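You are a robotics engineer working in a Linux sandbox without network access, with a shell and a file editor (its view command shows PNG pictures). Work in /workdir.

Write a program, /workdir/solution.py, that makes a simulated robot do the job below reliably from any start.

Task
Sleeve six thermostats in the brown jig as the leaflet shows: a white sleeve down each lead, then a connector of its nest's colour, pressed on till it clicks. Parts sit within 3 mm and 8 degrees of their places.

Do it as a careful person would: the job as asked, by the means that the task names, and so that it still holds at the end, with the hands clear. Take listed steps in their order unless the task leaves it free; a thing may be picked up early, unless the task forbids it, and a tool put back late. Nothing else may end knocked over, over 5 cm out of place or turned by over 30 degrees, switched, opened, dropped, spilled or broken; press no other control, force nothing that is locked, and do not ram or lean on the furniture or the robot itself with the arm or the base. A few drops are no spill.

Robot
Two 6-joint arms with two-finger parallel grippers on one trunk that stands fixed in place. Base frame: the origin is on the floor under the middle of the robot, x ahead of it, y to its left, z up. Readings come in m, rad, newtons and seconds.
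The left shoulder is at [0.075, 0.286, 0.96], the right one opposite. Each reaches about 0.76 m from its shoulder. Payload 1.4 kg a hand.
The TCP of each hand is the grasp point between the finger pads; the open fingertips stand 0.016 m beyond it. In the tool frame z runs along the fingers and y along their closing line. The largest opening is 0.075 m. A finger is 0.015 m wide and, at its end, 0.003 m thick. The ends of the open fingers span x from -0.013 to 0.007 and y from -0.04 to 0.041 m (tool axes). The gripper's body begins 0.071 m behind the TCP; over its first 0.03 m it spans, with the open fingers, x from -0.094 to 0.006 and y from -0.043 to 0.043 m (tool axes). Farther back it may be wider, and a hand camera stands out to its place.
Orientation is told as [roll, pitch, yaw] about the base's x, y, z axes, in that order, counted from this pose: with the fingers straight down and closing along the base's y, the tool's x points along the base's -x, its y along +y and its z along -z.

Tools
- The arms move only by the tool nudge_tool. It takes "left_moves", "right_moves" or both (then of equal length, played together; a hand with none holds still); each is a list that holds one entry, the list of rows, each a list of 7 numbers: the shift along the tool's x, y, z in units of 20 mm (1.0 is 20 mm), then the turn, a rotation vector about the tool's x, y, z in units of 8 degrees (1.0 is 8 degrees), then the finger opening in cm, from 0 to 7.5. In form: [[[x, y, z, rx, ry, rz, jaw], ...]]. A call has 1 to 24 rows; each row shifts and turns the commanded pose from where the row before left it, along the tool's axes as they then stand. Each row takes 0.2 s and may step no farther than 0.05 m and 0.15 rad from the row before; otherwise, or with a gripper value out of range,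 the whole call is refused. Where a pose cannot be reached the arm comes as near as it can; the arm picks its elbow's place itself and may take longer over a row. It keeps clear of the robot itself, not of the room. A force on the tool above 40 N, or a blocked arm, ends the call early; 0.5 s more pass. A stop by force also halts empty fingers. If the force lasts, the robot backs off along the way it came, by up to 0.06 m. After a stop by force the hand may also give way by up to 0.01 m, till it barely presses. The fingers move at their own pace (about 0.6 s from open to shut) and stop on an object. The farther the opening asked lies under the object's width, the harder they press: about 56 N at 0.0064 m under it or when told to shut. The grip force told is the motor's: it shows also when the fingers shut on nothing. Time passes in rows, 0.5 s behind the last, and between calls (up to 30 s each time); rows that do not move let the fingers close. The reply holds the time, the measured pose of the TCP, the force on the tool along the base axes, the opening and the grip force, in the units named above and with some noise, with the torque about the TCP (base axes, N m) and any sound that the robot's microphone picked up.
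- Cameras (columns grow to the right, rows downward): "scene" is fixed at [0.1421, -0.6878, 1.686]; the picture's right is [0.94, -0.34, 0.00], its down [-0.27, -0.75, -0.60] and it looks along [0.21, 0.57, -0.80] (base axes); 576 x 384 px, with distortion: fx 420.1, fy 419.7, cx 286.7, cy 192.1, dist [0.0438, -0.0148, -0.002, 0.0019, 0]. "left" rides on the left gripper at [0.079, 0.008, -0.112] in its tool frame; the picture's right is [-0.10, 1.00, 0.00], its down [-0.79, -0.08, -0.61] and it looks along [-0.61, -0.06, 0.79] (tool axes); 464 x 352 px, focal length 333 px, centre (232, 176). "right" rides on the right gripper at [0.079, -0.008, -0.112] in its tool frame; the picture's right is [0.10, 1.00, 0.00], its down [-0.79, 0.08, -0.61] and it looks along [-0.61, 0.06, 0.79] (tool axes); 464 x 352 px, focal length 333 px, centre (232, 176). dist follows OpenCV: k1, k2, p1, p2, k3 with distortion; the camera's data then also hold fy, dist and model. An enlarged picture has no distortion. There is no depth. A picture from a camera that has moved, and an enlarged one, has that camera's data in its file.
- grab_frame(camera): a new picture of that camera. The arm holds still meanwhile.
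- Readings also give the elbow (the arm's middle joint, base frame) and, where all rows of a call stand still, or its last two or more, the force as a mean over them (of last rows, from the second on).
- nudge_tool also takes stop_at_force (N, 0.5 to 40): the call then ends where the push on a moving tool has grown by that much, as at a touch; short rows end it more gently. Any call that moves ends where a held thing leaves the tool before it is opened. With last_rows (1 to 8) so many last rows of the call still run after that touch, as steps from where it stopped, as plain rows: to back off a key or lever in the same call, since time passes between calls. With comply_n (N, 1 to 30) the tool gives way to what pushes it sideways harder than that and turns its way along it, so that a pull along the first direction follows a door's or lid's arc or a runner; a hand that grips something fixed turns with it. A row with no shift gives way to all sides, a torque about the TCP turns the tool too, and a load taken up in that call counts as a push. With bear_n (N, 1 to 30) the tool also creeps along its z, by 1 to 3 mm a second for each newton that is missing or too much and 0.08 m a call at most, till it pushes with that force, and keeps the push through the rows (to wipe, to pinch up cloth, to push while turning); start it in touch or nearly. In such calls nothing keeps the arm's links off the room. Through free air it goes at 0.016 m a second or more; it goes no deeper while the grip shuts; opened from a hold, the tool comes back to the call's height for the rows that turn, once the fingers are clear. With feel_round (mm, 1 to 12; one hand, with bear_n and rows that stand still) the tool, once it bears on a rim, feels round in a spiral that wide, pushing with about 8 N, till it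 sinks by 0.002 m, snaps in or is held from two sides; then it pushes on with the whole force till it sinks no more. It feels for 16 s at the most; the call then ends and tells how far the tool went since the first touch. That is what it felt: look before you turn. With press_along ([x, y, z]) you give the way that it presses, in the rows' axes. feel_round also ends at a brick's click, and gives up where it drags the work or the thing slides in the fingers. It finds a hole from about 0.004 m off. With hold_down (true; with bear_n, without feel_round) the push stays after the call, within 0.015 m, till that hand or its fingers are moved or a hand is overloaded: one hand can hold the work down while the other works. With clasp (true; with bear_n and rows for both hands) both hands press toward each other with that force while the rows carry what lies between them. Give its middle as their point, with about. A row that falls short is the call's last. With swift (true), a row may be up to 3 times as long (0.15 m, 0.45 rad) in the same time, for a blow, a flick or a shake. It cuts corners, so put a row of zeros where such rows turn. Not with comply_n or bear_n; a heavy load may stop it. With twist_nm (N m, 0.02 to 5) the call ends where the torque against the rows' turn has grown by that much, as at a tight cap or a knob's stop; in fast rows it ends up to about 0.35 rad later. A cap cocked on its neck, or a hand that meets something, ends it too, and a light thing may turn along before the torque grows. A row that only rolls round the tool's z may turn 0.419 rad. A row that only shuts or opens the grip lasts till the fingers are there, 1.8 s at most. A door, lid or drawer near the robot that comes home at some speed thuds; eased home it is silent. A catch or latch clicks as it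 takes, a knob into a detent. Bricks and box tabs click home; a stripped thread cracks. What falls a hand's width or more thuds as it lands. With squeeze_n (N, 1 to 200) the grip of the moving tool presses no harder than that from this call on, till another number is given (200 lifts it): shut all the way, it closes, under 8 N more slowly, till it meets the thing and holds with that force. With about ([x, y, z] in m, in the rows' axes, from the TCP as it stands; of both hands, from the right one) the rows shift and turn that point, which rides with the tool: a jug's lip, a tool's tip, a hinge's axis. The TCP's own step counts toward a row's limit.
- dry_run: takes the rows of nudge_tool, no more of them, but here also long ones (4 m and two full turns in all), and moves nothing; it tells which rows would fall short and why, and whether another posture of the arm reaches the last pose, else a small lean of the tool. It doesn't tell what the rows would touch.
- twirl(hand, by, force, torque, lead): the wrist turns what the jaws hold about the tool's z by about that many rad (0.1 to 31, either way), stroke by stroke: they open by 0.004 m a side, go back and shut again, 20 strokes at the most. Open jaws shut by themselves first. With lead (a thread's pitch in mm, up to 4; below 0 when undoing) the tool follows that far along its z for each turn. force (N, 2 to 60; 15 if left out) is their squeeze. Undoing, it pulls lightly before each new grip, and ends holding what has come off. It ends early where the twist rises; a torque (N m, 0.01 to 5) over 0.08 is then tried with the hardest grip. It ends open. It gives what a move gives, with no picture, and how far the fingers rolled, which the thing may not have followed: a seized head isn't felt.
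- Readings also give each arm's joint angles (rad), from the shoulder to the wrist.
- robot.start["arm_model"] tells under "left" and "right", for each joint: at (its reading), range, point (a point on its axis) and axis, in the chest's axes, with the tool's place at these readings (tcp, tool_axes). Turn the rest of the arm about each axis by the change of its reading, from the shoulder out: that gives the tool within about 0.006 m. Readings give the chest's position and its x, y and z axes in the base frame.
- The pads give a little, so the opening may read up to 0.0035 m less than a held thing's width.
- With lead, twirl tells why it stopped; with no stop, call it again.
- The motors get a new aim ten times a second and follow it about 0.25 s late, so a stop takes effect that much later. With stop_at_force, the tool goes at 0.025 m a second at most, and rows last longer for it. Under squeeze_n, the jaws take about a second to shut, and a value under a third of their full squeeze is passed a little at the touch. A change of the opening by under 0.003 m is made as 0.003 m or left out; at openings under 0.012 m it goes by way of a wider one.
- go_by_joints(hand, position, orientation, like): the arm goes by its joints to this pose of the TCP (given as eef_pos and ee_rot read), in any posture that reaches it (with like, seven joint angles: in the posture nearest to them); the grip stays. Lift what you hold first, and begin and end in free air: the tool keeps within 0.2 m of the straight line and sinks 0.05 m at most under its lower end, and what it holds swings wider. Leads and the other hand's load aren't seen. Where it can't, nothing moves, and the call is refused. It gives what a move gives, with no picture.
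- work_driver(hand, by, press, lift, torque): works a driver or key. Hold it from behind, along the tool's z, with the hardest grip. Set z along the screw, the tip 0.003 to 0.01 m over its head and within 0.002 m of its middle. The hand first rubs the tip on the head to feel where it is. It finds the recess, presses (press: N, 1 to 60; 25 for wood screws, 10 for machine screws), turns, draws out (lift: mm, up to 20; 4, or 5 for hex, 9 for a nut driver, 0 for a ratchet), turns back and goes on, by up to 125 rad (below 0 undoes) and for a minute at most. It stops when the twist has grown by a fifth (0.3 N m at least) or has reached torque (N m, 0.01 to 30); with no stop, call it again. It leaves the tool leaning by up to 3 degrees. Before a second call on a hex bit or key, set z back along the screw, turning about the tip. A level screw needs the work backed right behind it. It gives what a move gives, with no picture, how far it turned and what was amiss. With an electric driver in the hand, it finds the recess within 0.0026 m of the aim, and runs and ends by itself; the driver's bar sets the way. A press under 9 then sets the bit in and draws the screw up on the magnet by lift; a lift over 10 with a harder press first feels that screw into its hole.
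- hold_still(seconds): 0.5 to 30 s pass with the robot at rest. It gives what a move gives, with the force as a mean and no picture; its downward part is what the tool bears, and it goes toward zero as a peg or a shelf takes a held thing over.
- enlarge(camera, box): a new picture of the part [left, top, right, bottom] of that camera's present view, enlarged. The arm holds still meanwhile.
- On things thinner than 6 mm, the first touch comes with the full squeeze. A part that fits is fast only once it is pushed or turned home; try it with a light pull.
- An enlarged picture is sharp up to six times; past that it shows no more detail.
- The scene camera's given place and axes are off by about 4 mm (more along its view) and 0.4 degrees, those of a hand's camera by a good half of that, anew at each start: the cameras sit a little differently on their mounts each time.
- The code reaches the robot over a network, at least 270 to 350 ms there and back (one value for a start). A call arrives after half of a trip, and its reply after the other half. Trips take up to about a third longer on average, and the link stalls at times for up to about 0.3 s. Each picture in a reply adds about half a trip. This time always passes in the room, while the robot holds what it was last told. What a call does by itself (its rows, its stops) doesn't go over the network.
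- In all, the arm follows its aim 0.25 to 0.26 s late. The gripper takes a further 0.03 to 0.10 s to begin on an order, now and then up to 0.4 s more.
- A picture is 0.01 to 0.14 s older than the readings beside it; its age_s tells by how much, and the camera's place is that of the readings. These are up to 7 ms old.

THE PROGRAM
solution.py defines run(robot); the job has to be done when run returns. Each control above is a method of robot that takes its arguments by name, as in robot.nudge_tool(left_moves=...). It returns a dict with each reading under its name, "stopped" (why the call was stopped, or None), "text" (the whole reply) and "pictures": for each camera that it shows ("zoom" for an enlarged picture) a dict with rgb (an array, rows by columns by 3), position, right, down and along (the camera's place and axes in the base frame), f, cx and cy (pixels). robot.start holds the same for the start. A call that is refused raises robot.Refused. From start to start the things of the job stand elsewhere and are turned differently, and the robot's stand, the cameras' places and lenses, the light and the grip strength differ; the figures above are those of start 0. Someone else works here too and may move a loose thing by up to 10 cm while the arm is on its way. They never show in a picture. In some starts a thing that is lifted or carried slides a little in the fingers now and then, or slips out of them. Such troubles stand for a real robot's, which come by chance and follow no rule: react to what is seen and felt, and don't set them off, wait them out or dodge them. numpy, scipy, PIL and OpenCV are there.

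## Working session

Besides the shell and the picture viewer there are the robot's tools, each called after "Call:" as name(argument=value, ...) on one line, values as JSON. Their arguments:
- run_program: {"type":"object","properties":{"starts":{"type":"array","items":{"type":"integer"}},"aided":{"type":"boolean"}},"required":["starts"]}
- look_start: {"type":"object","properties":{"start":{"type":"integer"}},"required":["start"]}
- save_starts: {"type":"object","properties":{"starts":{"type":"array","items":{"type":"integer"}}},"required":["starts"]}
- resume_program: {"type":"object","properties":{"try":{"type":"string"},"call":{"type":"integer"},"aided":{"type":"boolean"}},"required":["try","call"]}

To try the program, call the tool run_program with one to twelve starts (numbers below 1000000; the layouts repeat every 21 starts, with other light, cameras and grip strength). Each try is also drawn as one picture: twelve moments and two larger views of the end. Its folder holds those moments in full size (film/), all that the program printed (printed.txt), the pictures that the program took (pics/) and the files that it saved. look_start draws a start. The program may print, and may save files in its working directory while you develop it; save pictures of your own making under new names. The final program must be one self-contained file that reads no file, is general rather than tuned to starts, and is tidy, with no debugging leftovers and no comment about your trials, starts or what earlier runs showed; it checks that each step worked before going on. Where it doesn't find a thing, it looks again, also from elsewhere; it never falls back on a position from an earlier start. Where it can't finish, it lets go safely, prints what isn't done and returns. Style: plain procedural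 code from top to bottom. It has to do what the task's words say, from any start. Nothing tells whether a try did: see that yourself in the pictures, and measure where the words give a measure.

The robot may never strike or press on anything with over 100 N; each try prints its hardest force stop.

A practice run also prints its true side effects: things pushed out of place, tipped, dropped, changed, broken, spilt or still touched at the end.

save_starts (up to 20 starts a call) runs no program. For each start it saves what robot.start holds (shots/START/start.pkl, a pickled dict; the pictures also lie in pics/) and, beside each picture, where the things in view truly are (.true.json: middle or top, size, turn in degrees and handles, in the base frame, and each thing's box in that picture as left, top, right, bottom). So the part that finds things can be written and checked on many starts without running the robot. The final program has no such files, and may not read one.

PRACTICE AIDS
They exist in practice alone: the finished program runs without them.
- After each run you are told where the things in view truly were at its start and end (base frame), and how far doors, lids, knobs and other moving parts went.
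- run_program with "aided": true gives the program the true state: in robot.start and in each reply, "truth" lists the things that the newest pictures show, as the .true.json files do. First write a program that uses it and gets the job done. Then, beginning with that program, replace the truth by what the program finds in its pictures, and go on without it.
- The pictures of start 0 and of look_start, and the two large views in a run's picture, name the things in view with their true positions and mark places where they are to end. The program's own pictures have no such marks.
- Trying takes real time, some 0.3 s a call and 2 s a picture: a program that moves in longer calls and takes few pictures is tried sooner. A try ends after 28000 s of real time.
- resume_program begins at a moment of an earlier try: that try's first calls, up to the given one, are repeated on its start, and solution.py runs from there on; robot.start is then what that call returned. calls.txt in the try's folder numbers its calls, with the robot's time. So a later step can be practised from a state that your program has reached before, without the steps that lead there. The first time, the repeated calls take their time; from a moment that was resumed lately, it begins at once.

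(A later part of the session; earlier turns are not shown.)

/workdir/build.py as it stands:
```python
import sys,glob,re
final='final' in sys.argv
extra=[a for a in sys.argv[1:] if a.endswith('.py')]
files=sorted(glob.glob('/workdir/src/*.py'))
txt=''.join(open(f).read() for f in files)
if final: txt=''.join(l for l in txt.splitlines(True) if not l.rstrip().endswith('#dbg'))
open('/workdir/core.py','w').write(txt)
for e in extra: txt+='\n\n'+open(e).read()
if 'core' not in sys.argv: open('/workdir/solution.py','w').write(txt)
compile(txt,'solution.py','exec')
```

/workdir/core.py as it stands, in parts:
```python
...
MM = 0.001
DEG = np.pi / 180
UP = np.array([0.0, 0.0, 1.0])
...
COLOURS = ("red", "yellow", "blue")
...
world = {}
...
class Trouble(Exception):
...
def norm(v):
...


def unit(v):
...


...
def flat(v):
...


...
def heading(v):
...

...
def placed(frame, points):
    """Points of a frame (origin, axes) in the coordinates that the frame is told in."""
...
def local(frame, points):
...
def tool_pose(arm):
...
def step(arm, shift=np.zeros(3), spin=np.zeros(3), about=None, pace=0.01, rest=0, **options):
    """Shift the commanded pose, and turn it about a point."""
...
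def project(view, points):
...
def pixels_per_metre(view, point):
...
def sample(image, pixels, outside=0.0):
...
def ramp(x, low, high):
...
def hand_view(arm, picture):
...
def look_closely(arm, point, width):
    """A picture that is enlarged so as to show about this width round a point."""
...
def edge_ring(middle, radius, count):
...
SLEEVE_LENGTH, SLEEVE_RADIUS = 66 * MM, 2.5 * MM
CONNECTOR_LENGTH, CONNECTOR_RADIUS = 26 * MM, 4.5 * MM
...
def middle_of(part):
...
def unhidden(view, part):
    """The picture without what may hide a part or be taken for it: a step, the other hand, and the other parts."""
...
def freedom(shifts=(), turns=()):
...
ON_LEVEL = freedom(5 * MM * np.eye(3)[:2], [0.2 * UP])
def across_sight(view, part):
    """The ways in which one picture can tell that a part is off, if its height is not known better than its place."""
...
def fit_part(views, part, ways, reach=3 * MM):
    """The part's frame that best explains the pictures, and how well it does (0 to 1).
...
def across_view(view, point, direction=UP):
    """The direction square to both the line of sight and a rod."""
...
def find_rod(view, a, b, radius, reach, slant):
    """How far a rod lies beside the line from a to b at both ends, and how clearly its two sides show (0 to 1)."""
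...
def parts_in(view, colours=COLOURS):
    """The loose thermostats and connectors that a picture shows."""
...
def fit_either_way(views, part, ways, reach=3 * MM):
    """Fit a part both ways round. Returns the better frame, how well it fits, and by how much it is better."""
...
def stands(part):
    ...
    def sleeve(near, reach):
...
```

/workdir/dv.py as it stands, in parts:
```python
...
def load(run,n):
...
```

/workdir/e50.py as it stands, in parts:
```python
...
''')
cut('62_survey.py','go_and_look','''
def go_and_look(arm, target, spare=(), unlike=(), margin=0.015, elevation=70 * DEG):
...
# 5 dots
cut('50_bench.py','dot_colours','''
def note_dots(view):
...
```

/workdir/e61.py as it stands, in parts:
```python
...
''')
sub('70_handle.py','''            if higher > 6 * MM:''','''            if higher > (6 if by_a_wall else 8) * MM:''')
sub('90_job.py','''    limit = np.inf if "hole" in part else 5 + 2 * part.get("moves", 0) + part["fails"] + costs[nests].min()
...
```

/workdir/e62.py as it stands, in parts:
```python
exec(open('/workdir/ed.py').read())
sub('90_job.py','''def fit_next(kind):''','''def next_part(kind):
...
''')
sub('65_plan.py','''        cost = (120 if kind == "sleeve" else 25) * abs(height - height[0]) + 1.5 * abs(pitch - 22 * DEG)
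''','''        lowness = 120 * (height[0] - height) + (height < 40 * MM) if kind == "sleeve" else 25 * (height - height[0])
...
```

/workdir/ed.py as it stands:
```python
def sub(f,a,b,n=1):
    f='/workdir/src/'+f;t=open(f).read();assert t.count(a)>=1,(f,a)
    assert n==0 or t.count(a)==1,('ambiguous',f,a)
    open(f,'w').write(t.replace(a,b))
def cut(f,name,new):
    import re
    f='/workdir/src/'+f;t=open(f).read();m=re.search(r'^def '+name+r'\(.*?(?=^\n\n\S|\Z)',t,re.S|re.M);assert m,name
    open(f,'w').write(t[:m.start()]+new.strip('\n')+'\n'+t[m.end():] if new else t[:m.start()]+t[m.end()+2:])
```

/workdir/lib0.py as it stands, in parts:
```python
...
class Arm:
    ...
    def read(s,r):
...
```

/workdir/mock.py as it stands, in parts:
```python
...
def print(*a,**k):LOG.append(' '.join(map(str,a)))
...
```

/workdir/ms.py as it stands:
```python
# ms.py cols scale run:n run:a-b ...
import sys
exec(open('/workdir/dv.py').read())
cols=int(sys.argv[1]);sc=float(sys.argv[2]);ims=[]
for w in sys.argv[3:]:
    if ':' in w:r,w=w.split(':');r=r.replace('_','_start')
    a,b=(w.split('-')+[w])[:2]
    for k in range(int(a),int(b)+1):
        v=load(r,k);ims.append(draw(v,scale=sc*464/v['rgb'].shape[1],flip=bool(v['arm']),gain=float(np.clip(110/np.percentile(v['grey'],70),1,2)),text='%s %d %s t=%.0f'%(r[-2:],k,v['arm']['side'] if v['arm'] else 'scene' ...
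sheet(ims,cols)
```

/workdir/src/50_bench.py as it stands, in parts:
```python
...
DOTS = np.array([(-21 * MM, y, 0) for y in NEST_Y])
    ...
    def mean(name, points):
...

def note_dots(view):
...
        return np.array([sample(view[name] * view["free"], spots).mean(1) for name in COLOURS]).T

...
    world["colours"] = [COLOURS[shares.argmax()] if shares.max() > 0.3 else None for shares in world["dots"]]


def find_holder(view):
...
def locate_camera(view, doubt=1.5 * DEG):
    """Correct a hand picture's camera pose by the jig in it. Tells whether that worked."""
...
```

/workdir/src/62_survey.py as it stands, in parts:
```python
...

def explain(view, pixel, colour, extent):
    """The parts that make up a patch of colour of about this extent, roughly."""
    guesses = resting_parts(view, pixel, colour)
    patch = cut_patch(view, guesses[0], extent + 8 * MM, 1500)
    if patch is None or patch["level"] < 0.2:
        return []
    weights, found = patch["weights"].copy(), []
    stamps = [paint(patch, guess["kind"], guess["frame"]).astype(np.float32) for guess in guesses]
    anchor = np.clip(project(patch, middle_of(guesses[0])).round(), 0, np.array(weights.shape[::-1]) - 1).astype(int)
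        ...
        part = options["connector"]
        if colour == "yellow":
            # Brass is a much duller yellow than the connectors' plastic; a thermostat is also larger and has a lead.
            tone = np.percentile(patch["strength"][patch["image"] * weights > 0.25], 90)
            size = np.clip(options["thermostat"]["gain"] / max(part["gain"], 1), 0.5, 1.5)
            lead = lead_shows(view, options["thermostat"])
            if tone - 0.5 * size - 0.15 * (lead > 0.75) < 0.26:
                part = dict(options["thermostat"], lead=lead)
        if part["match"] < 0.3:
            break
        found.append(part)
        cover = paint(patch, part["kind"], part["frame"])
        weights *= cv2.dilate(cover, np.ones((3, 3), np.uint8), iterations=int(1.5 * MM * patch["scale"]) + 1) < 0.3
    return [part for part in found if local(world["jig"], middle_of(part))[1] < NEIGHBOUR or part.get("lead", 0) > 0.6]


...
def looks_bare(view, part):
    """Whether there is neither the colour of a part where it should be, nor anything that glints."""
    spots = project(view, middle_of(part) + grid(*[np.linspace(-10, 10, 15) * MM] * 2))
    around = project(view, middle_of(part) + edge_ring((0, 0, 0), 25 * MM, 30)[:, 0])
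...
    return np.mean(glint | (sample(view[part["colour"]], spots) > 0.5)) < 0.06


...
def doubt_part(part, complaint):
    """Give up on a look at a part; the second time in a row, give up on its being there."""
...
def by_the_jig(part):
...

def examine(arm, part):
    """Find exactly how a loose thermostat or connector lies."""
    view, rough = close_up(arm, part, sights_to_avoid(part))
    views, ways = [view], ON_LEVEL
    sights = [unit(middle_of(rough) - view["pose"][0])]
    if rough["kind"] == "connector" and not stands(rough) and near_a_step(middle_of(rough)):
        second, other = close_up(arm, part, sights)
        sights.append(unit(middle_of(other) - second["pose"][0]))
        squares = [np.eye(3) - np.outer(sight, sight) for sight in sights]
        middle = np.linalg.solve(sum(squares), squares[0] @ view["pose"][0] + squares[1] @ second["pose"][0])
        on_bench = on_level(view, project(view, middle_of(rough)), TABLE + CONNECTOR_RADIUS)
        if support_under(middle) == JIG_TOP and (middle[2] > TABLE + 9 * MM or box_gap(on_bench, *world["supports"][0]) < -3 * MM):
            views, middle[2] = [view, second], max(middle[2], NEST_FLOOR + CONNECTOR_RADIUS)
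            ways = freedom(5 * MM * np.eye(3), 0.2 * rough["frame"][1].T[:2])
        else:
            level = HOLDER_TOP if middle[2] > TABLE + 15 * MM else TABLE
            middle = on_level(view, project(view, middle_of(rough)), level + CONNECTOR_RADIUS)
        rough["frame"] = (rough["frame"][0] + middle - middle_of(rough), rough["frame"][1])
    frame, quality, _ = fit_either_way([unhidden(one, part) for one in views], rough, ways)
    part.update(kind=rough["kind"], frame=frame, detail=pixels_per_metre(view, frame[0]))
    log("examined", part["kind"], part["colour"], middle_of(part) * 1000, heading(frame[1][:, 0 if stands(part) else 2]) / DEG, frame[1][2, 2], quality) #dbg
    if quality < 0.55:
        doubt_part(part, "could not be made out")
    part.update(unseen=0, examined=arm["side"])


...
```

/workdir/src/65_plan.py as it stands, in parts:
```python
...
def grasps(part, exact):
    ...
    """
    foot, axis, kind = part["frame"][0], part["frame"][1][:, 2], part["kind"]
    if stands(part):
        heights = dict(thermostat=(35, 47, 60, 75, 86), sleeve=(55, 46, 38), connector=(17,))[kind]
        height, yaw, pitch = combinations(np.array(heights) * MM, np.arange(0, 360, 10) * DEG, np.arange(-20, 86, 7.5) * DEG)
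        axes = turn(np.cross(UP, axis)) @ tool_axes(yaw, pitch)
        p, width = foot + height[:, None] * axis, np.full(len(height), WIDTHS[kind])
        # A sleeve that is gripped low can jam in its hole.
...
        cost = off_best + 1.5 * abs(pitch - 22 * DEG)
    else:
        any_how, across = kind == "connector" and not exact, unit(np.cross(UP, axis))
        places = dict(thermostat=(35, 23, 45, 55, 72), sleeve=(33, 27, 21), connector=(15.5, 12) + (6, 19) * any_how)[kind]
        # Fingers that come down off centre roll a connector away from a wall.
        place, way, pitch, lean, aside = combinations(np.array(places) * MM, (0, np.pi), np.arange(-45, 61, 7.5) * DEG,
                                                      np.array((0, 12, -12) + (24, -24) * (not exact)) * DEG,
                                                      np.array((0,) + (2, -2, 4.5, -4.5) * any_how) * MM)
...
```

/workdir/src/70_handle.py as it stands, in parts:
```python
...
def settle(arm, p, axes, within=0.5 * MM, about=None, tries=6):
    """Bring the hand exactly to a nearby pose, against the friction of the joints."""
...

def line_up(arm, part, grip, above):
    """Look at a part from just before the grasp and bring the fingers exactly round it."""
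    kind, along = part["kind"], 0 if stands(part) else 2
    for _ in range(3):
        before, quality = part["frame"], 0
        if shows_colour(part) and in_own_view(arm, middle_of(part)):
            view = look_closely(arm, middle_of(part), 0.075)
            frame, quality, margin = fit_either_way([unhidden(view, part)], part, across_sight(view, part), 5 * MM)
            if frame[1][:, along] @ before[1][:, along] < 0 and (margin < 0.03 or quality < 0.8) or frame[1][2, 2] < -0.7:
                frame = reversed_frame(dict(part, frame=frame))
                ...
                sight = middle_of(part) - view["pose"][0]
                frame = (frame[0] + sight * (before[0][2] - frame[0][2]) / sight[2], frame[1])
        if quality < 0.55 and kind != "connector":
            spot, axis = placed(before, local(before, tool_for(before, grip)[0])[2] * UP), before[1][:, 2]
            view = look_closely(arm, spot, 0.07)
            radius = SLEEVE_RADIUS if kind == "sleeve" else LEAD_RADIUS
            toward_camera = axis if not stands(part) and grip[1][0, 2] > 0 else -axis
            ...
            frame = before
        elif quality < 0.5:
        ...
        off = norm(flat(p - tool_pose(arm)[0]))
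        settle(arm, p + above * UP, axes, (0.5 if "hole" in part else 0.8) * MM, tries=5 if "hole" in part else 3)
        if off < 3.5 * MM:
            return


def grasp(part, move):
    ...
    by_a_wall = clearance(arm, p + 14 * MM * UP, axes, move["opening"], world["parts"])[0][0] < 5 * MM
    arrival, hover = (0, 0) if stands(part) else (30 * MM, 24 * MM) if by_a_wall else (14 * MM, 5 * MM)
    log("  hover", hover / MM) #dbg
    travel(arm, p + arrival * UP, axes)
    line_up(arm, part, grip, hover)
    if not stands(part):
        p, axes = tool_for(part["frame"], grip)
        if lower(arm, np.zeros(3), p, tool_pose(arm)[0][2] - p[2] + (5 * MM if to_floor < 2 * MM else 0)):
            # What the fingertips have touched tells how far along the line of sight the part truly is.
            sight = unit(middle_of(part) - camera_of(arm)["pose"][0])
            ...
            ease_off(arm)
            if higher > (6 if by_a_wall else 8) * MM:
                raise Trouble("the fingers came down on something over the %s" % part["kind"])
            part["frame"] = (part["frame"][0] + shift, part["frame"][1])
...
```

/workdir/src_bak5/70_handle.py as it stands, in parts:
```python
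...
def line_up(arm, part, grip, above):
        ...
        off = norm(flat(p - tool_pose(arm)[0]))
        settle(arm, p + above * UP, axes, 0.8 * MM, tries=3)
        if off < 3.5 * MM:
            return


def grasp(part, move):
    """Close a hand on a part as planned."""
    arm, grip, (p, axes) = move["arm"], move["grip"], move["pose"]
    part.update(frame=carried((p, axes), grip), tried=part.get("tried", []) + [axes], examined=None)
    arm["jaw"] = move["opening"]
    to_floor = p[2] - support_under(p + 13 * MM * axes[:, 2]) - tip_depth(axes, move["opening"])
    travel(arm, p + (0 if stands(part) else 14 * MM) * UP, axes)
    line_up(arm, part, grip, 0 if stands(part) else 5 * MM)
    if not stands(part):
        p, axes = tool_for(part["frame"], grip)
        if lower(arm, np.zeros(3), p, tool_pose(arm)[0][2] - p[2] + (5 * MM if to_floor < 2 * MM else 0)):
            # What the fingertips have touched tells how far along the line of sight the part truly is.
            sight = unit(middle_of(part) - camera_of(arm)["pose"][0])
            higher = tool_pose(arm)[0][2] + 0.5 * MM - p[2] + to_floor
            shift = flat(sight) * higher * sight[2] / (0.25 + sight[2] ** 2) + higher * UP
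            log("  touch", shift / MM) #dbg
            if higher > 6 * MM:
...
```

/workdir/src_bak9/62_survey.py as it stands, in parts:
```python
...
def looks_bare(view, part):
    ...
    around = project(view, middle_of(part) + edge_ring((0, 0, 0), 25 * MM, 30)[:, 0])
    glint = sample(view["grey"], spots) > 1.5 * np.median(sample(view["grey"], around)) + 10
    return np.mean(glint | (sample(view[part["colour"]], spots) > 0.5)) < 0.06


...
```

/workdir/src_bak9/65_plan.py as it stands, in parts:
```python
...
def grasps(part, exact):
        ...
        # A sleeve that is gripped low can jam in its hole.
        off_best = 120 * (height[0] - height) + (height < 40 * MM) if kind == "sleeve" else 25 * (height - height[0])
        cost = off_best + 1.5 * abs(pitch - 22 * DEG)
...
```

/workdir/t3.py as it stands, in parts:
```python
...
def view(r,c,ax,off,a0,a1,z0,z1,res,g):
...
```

```bash
cd /workdir && diff -r src src_bak9 && echo same_as_050 && cat > e63.py <<'EOF'
exec(open('/workdir/ed.py').read())
# dots
cut('50_bench.py','note_dots','''
def note_dots(view):
    """Add what a picture shows of the jig's dots to what is known of their colours. A colour that goes on beyond a dot's
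    rim may be that of a connector on it, and counts for little."""
    def shares_at(radius):
        spots = project(view, placed(world["jig"], DOTS[:, None] + edge_ring((0, 0, 0), radius, 24)[:, 0]))
        return np.array([sample(view[name] * view["free"], spots).mean(1) for name in COLOURS]).T

    world["dots"] += shares_at(5 * MM) * (1 - 0.9 * ramp(shares_at(9.5 * MM), 0.04, 0.12))
    world["colours"] = [COLOURS[shares.argmax()] if shares.max() > 0.3 else None for shares in world["dots"]]
''')
# glint
sub('62_survey.py','''    glint = sample(view["grey"], spots) > 1.5 * np.median(sample(view["grey"], around)) + 10
''','''    bench = np.median(sample(view["grey"], around))
    glint = sample(view["grey"], spots) > min(1.5 * bench + 10, bench + 35)
''')
# low grip
sub('65_plan.py','''120 * (height[0] - height) + (height < 40 * MM) if''','''120 * (height[0] - height) + 3 * (height < 40 * MM) if''')
EOF
python3 e63.py && python3 build.py core && cat > t53.py <<'EOF'
import os,sys,glob
os.environ['OMP_NUM_THREADS']='1';os.environ['OPENBLAS_NUM_THREADS']='1'
exec(open('/workdir/dv.py').read())
log=lambda *a:None
for d in sorted(glob.glob('runs/%s_start*'%sys.argv[1])):
    r=d[5:];w,_=pickle.load(open(d+'/end.pkl','rb'));old=w['colours']
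    t=[l for l in open(d+'/log.txt') if 'true up' in l];ns=[int(l.split()[4]) for l in t]
    # scene zoom on the jig = picture in which the jig was fitted
    dots=np.zeros((6,3));hist=[]
    for n in range(1,8):
        v=load(r,n)
        if not v['arm'] and v['f']>500:break
    world['jig']=w['jig'];world['dots']=dots;note_dots(v);hist.append(''.join((c or '-')[0] for c in world['colours']));first=dots.max(1).copy()
    for n in ns:
        v=load(r,n);world['dots']=dots;world['colours']=[COLOURS[s.argmax()] if s.max()>0.3 else None for s in dots]
        if locate_camera(v,7*DEG if n in(ns[0],ns[len(ns)//2]) else 3*DEG):note_dots(v)
        hist.append(''.join((c or '-')[0] for c in world['colours']))
    s=np.sort(dots,1)
    print(r,'old',''.join(c[0] for c in old),'new',hist[0],hist[1],hist[-1],'first',first.round(1),'best',s[:,2].round(1),'second',s[:,1].round(1),flush=True)
EOF
(python3 t53.py 050 > /tmp/a.txt 2>&1 & python3 t53.py 048 > /tmp/b.txt 2>&1; wait); cat /tmp/a.txt /tmp/b.txt | cut -c1-200
```

```text
same_as_050
050_start5019 old rbybry new ------ -bybry rbybry first [0.1 0.  0.  0.  0.1 0.1] best [3.4 4.6 4.1 5.8 4.8 2.7] second [0. 0. 0. 0. 0. 0.]
050_start5021 old rbybry new rb--r- rby-ry rbybry first [0.8 0.5 0.1 0.1 0.8 0.1] best [3.8 4.7 6.1 0.5 4.8 3.8] second [0. 0. 0. 0. 0. 0.]
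050_start5023 old rbybry new ------ -bybry rbybry first [0.1 0.  0.  0.  0.  0.1] best [3.1 3.9 5.5 4.9 3.9 3.1] second [0. 0. 0. 0. 0. 0.]
050_start5025 old rbybry new rbybr- rbybr- rbybry first [1.  1.  1.  0.9 1.  0.1] best [4.9 5.3 4.5 4.8 4.7 1.5] second [0.  0.1 0.  0.1 0.  0. ]
050_start5026 old rbybry new ------ -bybr- rbybry first [0.1 0.2 0.1 0.1 0.1 0.1] best [5.  5.4 5.3 4.8 3.9 1.8] second [0.  0.1 0.  0.1 0.  0. ]
050_start5027 old rrybry new r----- r-ybr- rbybry first [0.4 0.2 0.1 0.3 0.1 0.1] best [5.9 1.8 5.7 5.4 5.4 3. ] second [0.  0.4 0.  0.  0.  0. ]
050_start5028 old rbybry new rbybry rbybry rbybry first [1. 1. 1. 1. 1. 1.] best [6.6 6.7 6.1 5.9 5.  4.9] second [0. 0. 0. 0. 0. 0.]
050_start5029 old rbybry new rb---- rbybry rbybry first [0.5 0.3 0.1 0.2 0.2 0.1] best [3.6 4.  3.2 5.  5.2 4.1] second [0.  0.1 0.  0.1 0.  0. ]
050_start5032 old rbybry new rbybry rbybry rbybry first [1. 1. 1. 1. 1. 1.] best [5.  5.9 6.  4.8 4.8 3.1] second [0. 0. 0. 0. 0. 0.]
050_start5034 old rbybry new rb-bry rb-bry rbybry first [1.  1.  0.1 0.9 1.  0.6] best [5.  6.6 0.7 5.1 5.  2.2] second [0.  0.  0.  0.1 0.  0. ]
050_start5036 old rbybry new rb-br- rbybr- rbybry first [0.5 0.5 0.1 0.5 0.3 0.1] best [4.  5.  5.6 5.9 5.9 2.5] second [0. 0. 0. 0. 0. 0.]
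050_start5039 old rbybry new rbybry rbybry rbybry first [1. 1. 1. 1. 1. 1.] best [3.  4.1 5.8 6.  6.3 5.3] second [0. 0. 0. 0. 0. 0.]
048_start4201 old rbybry new rb-br- rbybry rbybry first [0.9 0.6 0.2 0.5 0.7 0.1] best [3.8 4.4 5.2 6.4 5.5 4.7] second [0. 0. 0. 0. 0. 0.]
048_start4203 old rbybry new -b-b-- rbybry rbybry first [0.1 0.3 0.1 0.3 0.1 0.1] best [4.6 5.7 6.1 6.  5.1 5.1] second [0. 0. 0. 0. 0. 0.]
048_start4205 old rbybry new rb-br- rbybr- rbybry first [0.9 0.4 0.1 0.4 0.5 0.1] best [5.9 6.2 5.2 5.3 5.2 3. ] second [0.  0.  0.  0.1 0.  0. ]
048_start4207 old rbybry new rbybry rbybry rbybry first [1.  1.  1.  1.  1.  0.9] best [5.  6.1 6.1 5.4 4.9 2.2] second [0. 0. 0. 0. 0. 0.]
048_start4210 old rbybry new rbybry rbybry rbybry first [1. 1. 1. 1. 1. 1.] best [5.5 6.  5.6 5.  5.9 5.2] second [0. 0. 0. 0. 0. 0.]
048_start4211 old rbybry new rbybr- rbybr- rbybry first [1.  1.  1.  1.  1.  0.1] best [4.7 6.7 5.5 5.2 4.5 1.3] second [0. 0. 0. 0. 0. 0.]
048_start4212 old rbybry new rbybry rbybry rbybry first [1.  1.  1.  1.  1.  0.5] best [5.  5.9 6.6 5.3 5.  2.4] second [0.  0.  0.  0.  0.  0.1]
048_start4214 old rbybry new rbybry rbybry rbybry first [1. 1. 1. 1. 1. 1.] best [4.  6.2 7.  6.6 5.9 4.6] second [0. 0. 0. 0. 0. 0.]
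048_start4216 old rbybry new rbybry rbybry rbybry first [1.  0.9 1.  0.9 1.  0.9] best [5.9 6.7 7.  5.8 5.9 4.6] second [0. 0. 0. 0. 0. 0.]
048_start4218 old rbybry new r----- rbybr- rbybry first [0.5 0.2 0.1 0.1 0.2 0.1] best [5.4 5.5 5.6 4.6 5.2 4.1] second [0. 0. 0. 0. 0. 0.]
048_start4219 old rbybry new rbybr- rbybry rbybry first [1.  1.  1.  1.  1.  0.1] best [4.  5.8 6.  6.5 5.8 2.2] second [0. 0. 0. 0. 0. 0.]
048_start4220 old rbybry new ------ -bybry rbybry first [0.  0.  0.1 0.  0.1 0.1] best [2.  3.8 5.1 4.9 5.  3.5] second [0. 0. 0. 0. 0. 0.]
```

```bash
cd /workdir && cat > e64.py <<'EOF'
exec(open('/workdir/ed.py').read())
cut('50_bench.py','note_dots','''
def note_dots(view):
    """Add what a picture shows of the jig's dots to what is known of their colours. Seen from close by, a colour that goes
    on beyond a dot's rim may be that of a connector on it, and counts for little."""
    def shares_at(radius):
        spots = project(view, placed(world["jig"], DOTS[:, None] + edge_ring((0, 0, 0), radius, 24)[:, 0]))
        return np.array([sample(view[name] * view["free"], spots).mean(1) for name in COLOURS]).T

    spills = ramp(shares_at(9.5 * MM), 0.04, 0.12) if view["arm"] else 0
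    world["dots"] += shares_at(5 * MM) * (1 - 0.9 * spills)
    world["colours"] = [COLOURS[shares.argmax()] if shares.max() > 0.3 else None for shares in world["dots"]]
''')
EOF
python3 e64.py && python3 build.py core && python3 t53.py 050 | cut -c1-170 && cat > t54.py <<'EOF'
# a red connector on a red dot: recolour the blue dot of 5027 red and try to find and fit the connector
import os,sys,glob
exec(open('/workdir/dv.py').read())
log=lambda *a:None
r='050_start5027';ims=[]
for n in (54,55,56,57,58,59,60,61,94,95,96,97,98,99,100,101):
    d=pickle.load(open(f'/workdir/runs/{r}/v{n:03d}.pkl','rb'))
    v=load(r,n);locate_camera(v,2*DEG)
    true=dict(kind='connector',colour='red')
    k=project(v,placed(world['jig'],DOTS[1]));yy,xx=np.indices(v['grey'].shape)
    m=(ramp(v['cold']-v['warm'],-0.5,0.5)*(np.hypot(xx-k[0],yy-k[1])<9*MM*pixels_per_metre(v,placed(world['jig'],DOTS[1])))*(v['red']<0.9))[...,None]
    pic=dict(d['picture']);pic['rgb']=(pic['rgb']*(1-m)+m*np.array([215,55,55])).astype(np.uint8)
    v2=hand_view(v['arm'],pic);v2['pose']=v['pose'];v2['n']=n
    part=min([p for p in world['parts'] if p.get('colour')=='red'],key=lambda p:norm(middle_of(p)-np.array([0.515,-0.138,0.758])))
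    F=[p for p in parts_in(v2,['red']) if norm(middle_of(p)-np.array([0.515,-0.138,0.758]))<0.03]
    t=''
    for p in F:
        world['parts']=[q for q in world['parts'] if q is not part]
        f,q,mg=fit_either_way([unhidden(v2,p)],p,ON_LEVEL)
        t+=' rough %s match %.2f up %d -> %s yaw %.0f q %.2f margin %.2f'%(middle_of(p)*1000,p['match'],stands(p),middle_of(dict(p,frame=f))*1000,heading(f[1][:,2])/DEG,q,mg)
    print(n,'zoom' if v['f']>400 else 'wide',t,flush=True)
EOF
python3 t54.py
```

```text
050_start5019 old rbybry new r---ry rbybry rbybry first [0.8 0.  0.  0.  0.7 0.8] best [4.1 4.6 4.1 5.8 5.4 3.3] second [0. 0. 0. 0. 0. 0.]
050_start5021 old rbybry new rbybry rbybry rbybry first [0.9 0.5 1.  0.6 0.9 1. ] best [3.9 4.7 7.  1.1 4.9 4.7] second [0. 0. 0. 0. 0. 0.]
050_start5023 old rbybry new ----r- -bybry rbybry first [0.1 0.  0.  0.3 0.4 0.3] best [3.1 3.9 5.5 4.9 4.2 3.3] second [0.  0.  0.  0.3 0.  0. ]
050_start5025 old rbybry new rbybry rbybry rbybry first [1.  1.  1.  0.9 1.  1. ] best [4.9 5.3 4.5 4.8 4.7 2.4] second [0.  0.1 0.  0.1 0.  0. ]
050_start5026 old rbybry new r-y-ry rbybry rbybry first [0.8 0.2 1.  0.1 0.7 0.8] best [5.8 5.4 6.2 4.8 4.5 2.5] second [0.  0.1 0.  0.1 0.  0. ]
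050_start5027 old rrybry new rry-ry rrybry rbybry first [0.9 0.6 1.  0.3 0.9 1. ] best [6.4 1.8 6.6 5.4 6.2 3.9] second [0.  0.9 0.  0.1 0.  0. ]
050_start5028 old rbybry new rbybry rbybry rbybry first [1. 1. 1. 1. 1. 1.] best [6.6 6.7 6.1 5.9 5.  4.9] second [0. 0. 0. 0. 0. 0.]
050_start5029 old rbybry new rby-ry rbybry rbybry first [0.8 0.3 0.9 0.2 0.8 0.9] best [3.9 4.  4.  5.  5.7 4.8] second [0.  0.1 0.  0.1 0.  0. ]
050_start5032 old rbybry new rbybry rbybry rbybry first [1. 1. 1. 1. 1. 1.] best [5.  5.9 6.  4.8 4.8 3.1] second [0. 0. 0. 0. 0. 0.]
050_start5034 old rbybry new rbybry rbybry rbybry first [1.  1.  1.  0.9 1.  1. ] best [5.  6.6 1.6 5.1 5.  2.7] second [0.  0.  0.  0.1 0.  0. ]
050_start5036 old rbybry new rbybry rbybry rbybry first [0.9 0.5 1.  0.5 0.9 1. ] best [4.4 5.  6.5 5.9 6.5 3.4] second [0. 0. 0. 0. 0. 0.]
050_start5039 old rbybry new rbybry rbybry rbybry first [1. 1. 1. 1. 1. 1.] best [3.  4.1 5.8 6.  6.3 5.3] second [0. 0. 0. 0. 0. 0.]
54 wide 
55 wide 
56 wide 
57 zoom 
58 wide  rough [ 513.8  -138.27  758.5 ] match 0.38 up 0 -> [ 514.8  -139.64  758.5 ] yaw -53 q 0.79 margin 0.22
59 zoom  rough [ 514.91 -138.16  758.5 ] match 0.33 up 0 -> [ 515.5  -139.44  758.5 ] yaw -53 q 0.93 margin 0.26
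60 wide 
61 zoom 
94 wide  rough [ 514.9  -138.49  758.5 ] match 0.48 up 0 -> [ 514.97 -139.3   758.5 ] yaw -56 q 0.90 margin 0.19
95 zoom  rough [ 515.02 -138.63  758.5 ] match 0.42 up 0 -> [ 515.38 -139.27  758.5 ] yaw -54 q 0.95 margin 0.23
96 wide 
97 zoom 
98 wide  rough [ 514.89 -139.62  758.5 ] match 0.40 up 0 -> [ 514.91 -139.71  758.5 ] yaw -52 q 0.80 margin 0.21
99 zoom  rough [ 514.89 -138.21  758.5 ] match 0.34 up 0 -> [ 515.49 -139.45  758.5 ] yaw -53 q 0.93 margin 0.26
100 wide 
101 zoom 
```

```bash
cd /workdir && grep -h " jig " runs/04[058]_start*/log.txt runs/050_start*/log.txt | awk '{print}' | sed 's/.*\] \([0-9.]*\) \[/\1 [/' | sort | awk '{s=0;for(i=2;i<=NF;i++){x=$i;gsub(/[][]/,"",x);if(x!=""&&x+0<0.5)s++};print s,$0}' | sort -n | tail -8; grep -c " jig " runs/050_start*/log.txt | tr '\n' ' '; grep " jig " runs/050_start5023/log.txt; python3 ms.py 4 1.0 050_5023:1-8
```

```text
3 0.59 [1.   0.3  0.99 1.   0.   0.  ]
3 0.67 [0.86 0.   0.   0.3  0.84 0.99]
6   45.6 TROUBLE: the jig was not found
6   72.1 TROUBLE: the jig was not found
6   98.5 TROUBLE: the jig was not found
7 A step failed: the jig was not found
7 A step failed: the jig was not found
7 A step failed: the jig was not found
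runs/050_start5019/log.txt:2 runs/050_start5021/log.txt:1 runs/050_start5023/log.txt:1 runs/050_start5025/log.txt:1 runs/050_start5026/log.txt:1 runs/050_start5027/log.txt:1 runs/050_start5028/log.txt:1 runs/050_start5029/log.txt:1 runs/050_start5032/log.txt:1 runs/050_start5034/log.txt:1 runs/050_start5036/log.txt:1 runs/050_start5039/log.txt:1   23.4 jig [ 475.36   12.39 6284.23] 0.97 [0.85 0.64 0.78 0.87 1.   1.  ]
```

View /workdir/pics/a.png

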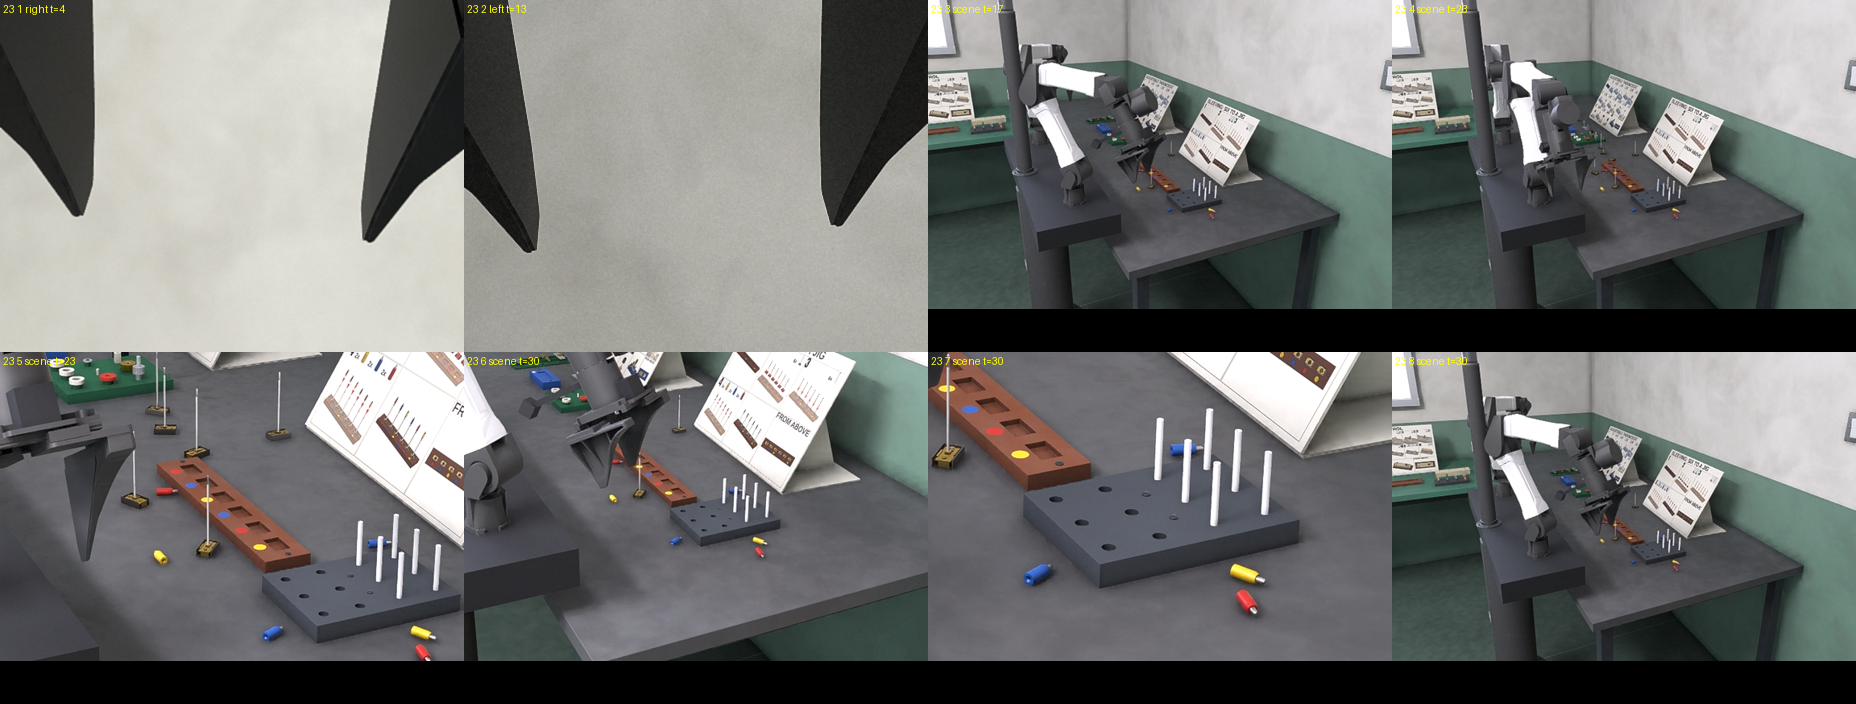

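```bash
cd /workdir && cat > e65.py <<'EOF'
exec(open('/workdir/ed.py').read())
# a connector on a dot of its own colour
sub('62_survey.py','''        if part["match"] < 0.3:
            break
''','''        if part["match"] < (0.17 if view.get("located") and on_its_dot(part) else 0.3):
            break
''')
sub('62_survey.py','''def explain(view, pixel, colour, extent):''','''def on_its_dot(part):
    """Whether a part lies on a dot of its own colour, so that only some of it can be told from that."""
    distances = norm(flat(placed(world["jig"], DOTS) - middle_of(part)))
    return distances.min() < 10 * MM and world["colours"][distances.argmin()] == part["colour"]


def explain(view, pixel, colour, extent):''')
# out of the walls
sub('62_survey.py','''def examine(arm, part):''','''def keep_off_walls(part):
    """A connector that seems to reach into a wall lies against it. The more often it was not got, the more room is assumed."""
    least = CONNECTOR_RADIUS + 0.4 * MM * part.get("fails", 0)
    for frame, low, high in world["supports"]:
        middle = local(frame, middle_of(part))
        away = flat(middle - np.clip(middle, low, high))
        if middle[2] < 0 < norm(away) < least:
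            part["frame"] = (part["frame"][0] + frame[1] @ (least * unit(away) - away), part["frame"][1])


def examine(arm, part):''')
sub('62_survey.py','''        doubt_part(part, "could not be made out")
''','''        doubt_part(part, "could not be made out")
    keep_off_walls(part)
''')
# depth by size, touch limit, centring on sleeves
sub('70_handle.py','''def line_up(arm, part, grip, above):''','''def nearer_by_size(view, part):
    """The frame of a lying connector, brought toward the camera if it looks clearly too large for its distance."""
    sight = unit(middle_of(part) - view["pose"][0])
    frame, quality = fit_part([view], part, np.vstack([across_sight(view, part), freedom([15 * MM * sight])]), 1.5 * MM)
    nearer = np.clip((part["frame"][0] - frame[0]) @ sight - 3 * MM, 0, 10 * MM) if quality > 0.93 else 0
    log("  size", (part["frame"][0] - frame[0]) @ sight / MM, quality) #dbg
    return part["frame"][0] - nearer * sight, part["frame"][1]


def line_up(arm, part, grip, above):''')
sub('70_handle.py','''                frame = (frame[0] + sight * (before[0][2] - frame[0][2]) / sight[2], frame[1])
''','''                frame = (frame[0] + sight * (before[0][2] - frame[0][2]) / sight[2], frame[1])
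            if not stands(part) and by_the_jig(part) > 0.1:
                # Far from the jig, the hand's height is least well known.
                frame = nearer_by_size(unhidden(view, part), dict(part, frame=frame))
''')
sub('70_handle.py','''        settle(arm, p + above * UP, axes, (0.5 if "hole" in part else 0.8) * MM, tries=5 if "hole" in part else 3)
        if off < 3.5 * MM:
            return
''','''        settle(arm, p + above * UP, axes, 0.8 * MM, tries=3)
        if off < 3.5 * MM:
            return


def centre_on_hole(arm, sleeve):
    """Bring a sleeve's foot midway between the fingers, by sight: closing off centre would jam it in its hole."""
    for _ in range(12):
        low, high = placed(sleeve["frame"], np.outer((20, 52), MM * UP))
        view = look_closely(arm, (low + high) / 2, 0.08)
        aside, _, quality = find_rod(view, low, high, SLEEVE_RADIUS, 5 * MM, 2 * MM)
        if quality < 0.6:
            return
        tool, shift = tool_pose(arm), aside * across_view(view, low)
        sleeve["frame"] = (sleeve["frame"][0] + shift, sleeve["frame"][1])
        off = local(tool, low + shift)[1]
        log("  centre", view["n"], off / MM, quality) #dbg
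        if abs(off) < 0.6 * MM:
            return
        step(arm, 0.7 * np.clip(off, -2 * MM, 2 * MM) * tool[1][:, 1], rest=1)
''')
sub('70_handle.py','''(14 * MM, 5 * MM)''','''(14 * MM, 7 * MM)''')
sub('70_handle.py','''    line_up(arm, part, grip, hover)
    if not stands(part):
''','''    line_up(arm, part, grip, hover)
    if "hole" in part:
        centre_on_hole(arm, part)
    elif not stands(part):
''')
sub('70_handle.py','''            if higher > (6 if by_a_wall else 8) * MM:
''','''            if higher > (6 if by_a_wall else 8) * MM + part.get("leeway", 0):
                # If they stop so high again, it was the bench after all.
                part["leeway"] = 2.5 * MM
''')
EOF
python3 e65.py && python3 build.py core && python3 t54.py; grep -n '"hole"' src/*.py | cut -c1-170
```

```text
54 wide 
55 wide 
56 wide 
57 zoom 
58 wide  rough [ 513.8  -138.27  758.5 ] match 0.38 up 0 -> [ 514.8  -139.64  758.5 ] yaw -53 q 0.79 margin 0.22
59 zoom  rough [ 514.91 -138.16  758.5 ] match 0.33 up 0 -> [ 515.5  -139.44  758.5 ] yaw -53 q 0.93 margin 0.26
60 wide 
61 zoom 
94 wide  rough [ 514.9  -138.49  758.5 ] match 0.48 up 0 -> [ 514.97 -139.3   758.5 ] yaw -56 q 0.90 margin 0.19
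95 zoom  rough [ 515.02 -138.63  758.5 ] match 0.42 up 0 -> [ 515.38 -139.27  758.5 ] yaw -54 q 0.95 margin 0.23
96 wide 
97 zoom 
98 wide  rough [ 514.89 -139.62  758.5 ] match 0.40 up 0 -> [ 514.91 -139.71  758.5 ] yaw -52 q 0.80 margin 0.21
99 zoom  rough [ 514.89 -138.21  758.5 ] match 0.34 up 0 -> [ 515.49 -139.45  758.5 ] yaw -53 q 0.93 margin 0.26
100 wide 
101 zoom 
src/62_survey.py:358:        if "hole" in part:
src/62_survey.py:359:            part["frame"] = (placed(holder, part["hole"] - HOLE_DEPTH * UP), holder[1])
src/65_plan.py:332:        feet[:, 2] += 3 * MM if "hole" in part else 50 * MM
src/70_handle.py:177:    if "hole" in part:
src/70_handle.py:226:    part.pop("hole", None)
src/90_job.py:34:        part.pop("hole", None)
src/90_job.py:35:    how = examine_holder if "hole" in part else examine if shows_colour(part) else examine_rod
src/90_job.py:117:    return min([part for part in parts[:4] if "hole" in part], key=difficulty) if "hole" in parts[0] else parts[0]
src/90_job.py:130:    if "hole" in part:
src/90_job.py:140:    elif part["kind"] == kind and "hole" not in part and move_aside(part):
```

```bash
cd /workdir && ls && wc -l src/* && diff -r src_bak9 src | head -300
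```

```text
a1.py
a2.py
a3.py
a4.py
a5.py
a6.py
b1.py
b2.py
base.py
build.py
c1.py
c2.py
c3.py
c4.py
c5.py
c6.py
c7.py
c8.py
cam.py
core.py
dv.py
e1.py
e2.py
e3.py
e4.py
e5.py
e50.py
e6.py
e60.py
e61.py
e62.py
e63.py
e64.py
e65.py
e7.py
e8.py
e9.py
ed.py
ev.sh
feat.npy
gh.py
gh2.py
kin.py
layouts.pkl
lg.sh
lib0.py
lr.sh
mk.sh
mk_layouts.py
mock.py
mock_all.txt
mock_extra.py
mocklog
mont.py
ms.py
o1.txt
o2.txt
p1.py
p2.py
p3.py
pics
runs
sh.py
shots
solution.py
solution_dev040.py
solution_dev045.py
solution_dev048.py
solution_dev050.py
src
src_bak1
src_bak2
src_bak3
src_bak4
src_bak5
src_bak6
src_bak7
src_bak8
src_bak9
start0
t1.py
t10.py
t11.py
t12.py
t13.py
t2.py
t20.py
t21.py
t22.pkl
t22.py
t23.py
t24.pkl
t24.py
t25.py
t26.py
t27.py
t28.py
t29.py
t3.py
t30.py
t31.py
t32.py
t33.py
t34.py
t4.py
t40.py
t41.py
t42.py
t43.py
t44.py
t45.py
t46.py
t47.py
t48.py
t5.py
t50.py
t51.py
t52.py
t52_048.pkl
t52_050.pkl
t53.py
t54.py
t6.py
t7.py
t8.py
t9.py
tr.py
tt.sh
x0.py
x1.py
x5.py
x6.py
x7.py
x8.py
x9.py
    38 src/00_head.py
    61 src/10_geom.py
    71 src/20_kin.py
   129 src/25_room.py
   258 src/30_move.py
   178 src/40_see.py
   176 src/50_bench.py
   237 src/60_parts.py
   360 src/62_survey.py
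   206 src/63_strays.py
   428 src/65_plan.py
   244 src/70_handle.py
   383 src/75_fit.py
   106 src/80_start.py
   252 src/90_job.py
  3127 total
diff -r src_bak9/50_bench.py src/50_bench.py
69,71c69,76
<     """Add what a picture shows of the jig's dots to what is known of their colours."""
<     spots = project(view, placed(world["jig"], DOTS[:, None] + edge_ring((0, 0, 0), 5 * MM, 12)[:, 0]))
<     world["dots"] += np.array([sample(view[name] * view["free"], spots).mean(1) for name in COLOURS]).T
---
>     """Add what a picture shows of the jig's dots to what is known of their colours. Seen from close by, a colour that goes
>     on beyond a dot's rim may be that of a connector on it, and counts for little."""
>     def shares_at(radius):
>         spots = project(view, placed(world["jig"], DOTS[:, None] + edge_ring((0, 0, 0), radius, 24)[:, 0]))
>         return np.array([sample(view[name] * view["free"], spots).mean(1) for name in COLOURS]).T
> 
>     spills = ramp(shares_at(9.5 * MM), 0.04, 0.12) if view["arm"] else 0
>     world["dots"] += shares_at(5 * MM) * (1 - 0.9 * spills)
diff -r src_bak9/62_survey.py src/62_survey.py
64a65,70
> def on_its_dot(part):
>     """Whether a part lies on a dot of its own colour, so that only some of it can be told from that."""
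>     distances = norm(flat(placed(world["jig"], DOTS) - middle_of(part)))
>     return distances.min() < 10 * MM and world["colours"][distances.argmin()] == part["colour"]
> 
> 
94c100
<         if part["match"] < 0.3:
---
>         if part["match"] < (0.17 if view.get("located") and on_its_dot(part) else 0.3):
150c156,157
<     glint = sample(view["grey"], spots) > 1.5 * np.median(sample(view["grey"], around)) + 10
---
>     bench = np.median(sample(view["grey"], around))
>     glint = sample(view["grey"], spots) > min(1.5 * bench + 10, bench + 35)
281a289,298
> def keep_off_walls(part):
>     """A connector that seems to reach into a wall lies against it. The more often it was not got, the more room is assumed."""
>     least = CONNECTOR_RADIUS + 0.4 * MM * part.get("fails", 0)
>     for frame, low, high in world["supports"]:
>         middle = local(frame, middle_of(part))
>         away = flat(middle - np.clip(middle, low, high))
>         if middle[2] < 0 < norm(away) < least:
>             part["frame"] = (part["frame"][0] + frame[1] @ (least * unit(away) - away), part["frame"][1])
> 
> 
304a322
>     keep_off_walls(part)
diff -r src_bak9/65_plan.py src/65_plan.py
190c190
<         off_best = 120 * (height[0] - height) + (height < 40 * MM) if kind == "sleeve" else 25 * (height - height[0])
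---
>         off_best = 120 * (height[0] - height) + 3 * (height < 40 * MM) if kind == "sleeve" else 25 * (height - height[0])
diff -r src_bak9/70_handle.py src/70_handle.py
100a101,109
> def nearer_by_size(view, part):
>     """The frame of a lying connector, brought toward the camera if it looks clearly too large for its distance."""
>     sight = unit(middle_of(part) - view["pose"][0])
>     frame, quality = fit_part([view], part, np.vstack([across_sight(view, part), freedom([15 * MM * sight])]), 1.5 * MM)
>     nearer = np.clip((part["frame"][0] - frame[0]) @ sight - 3 * MM, 0, 10 * MM) if quality > 0.93 else 0
>     log("  size", (part["frame"][0] - frame[0]) @ sight / MM, quality) #dbg
>     return part["frame"][0] - nearer * sight, part["frame"][1]
> 
> 
114a124,126
>             if not stands(part) and by_the_jig(part) > 0.1:
>                 # Far from the jig, the hand's height is least well known.
>                 frame = nearer_by_size(unhidden(view, part), dict(part, frame=frame))
132c144
<         settle(arm, p + above * UP, axes, (0.5 if "hole" in part else 0.8) * MM, tries=5 if "hole" in part else 3)
---
>         settle(arm, p + above * UP, axes, 0.8 * MM, tries=3)
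136a149,165
> def centre_on_hole(arm, sleeve):
>     """Bring a sleeve's foot midway between the fingers, by sight: closing off centre would jam it in its hole."""
>     for _ in range(12):
>         low, high = placed(sleeve["frame"], np.outer((20, 52), MM * UP))
>         view = look_closely(arm, (low + high) / 2, 0.08)
>         aside, _, quality = find_rod(view, low, high, SLEEVE_RADIUS, 5 * MM, 2 * MM)
>         if quality < 0.6:
>             return
>         tool, shift = tool_pose(arm), aside * across_view(view, low)
>         sleeve["frame"] = (sleeve["frame"][0] + shift, sleeve["frame"][1])
>         off = local(tool, low + shift)[1]
>         log("  centre", view["n"], off / MM, quality) #dbg
>         if abs(off) < 0.6 * MM:
>             return
>         step(arm, 0.7 * np.clip(off, -2 * MM, 2 * MM) * tool[1][:, 1], rest=1)
> 
> 
144c173
<     arrival, hover = (0, 0) if stands(part) else (30 * MM, 24 * MM) if by_a_wall else (14 * MM, 5 * MM)
---
>     arrival, hover = (0, 0) if stands(part) else (30 * MM, 24 * MM) if by_a_wall else (14 * MM, 7 * MM)
148c177,179
<     if not stands(part):
---
>     if "hole" in part:
>         centre_on_hole(arm, part)
>     elif not stands(part):
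157c188,190
<             if higher > (6 if by_a_wall else 8) * MM:
---
>             if higher > (6 if by_a_wall else 8) * MM + part.get("leeway", 0):
>                 # If they stop so high again, it was the bench after all.
>                 part["leeway"] = 2.5 * MM
```

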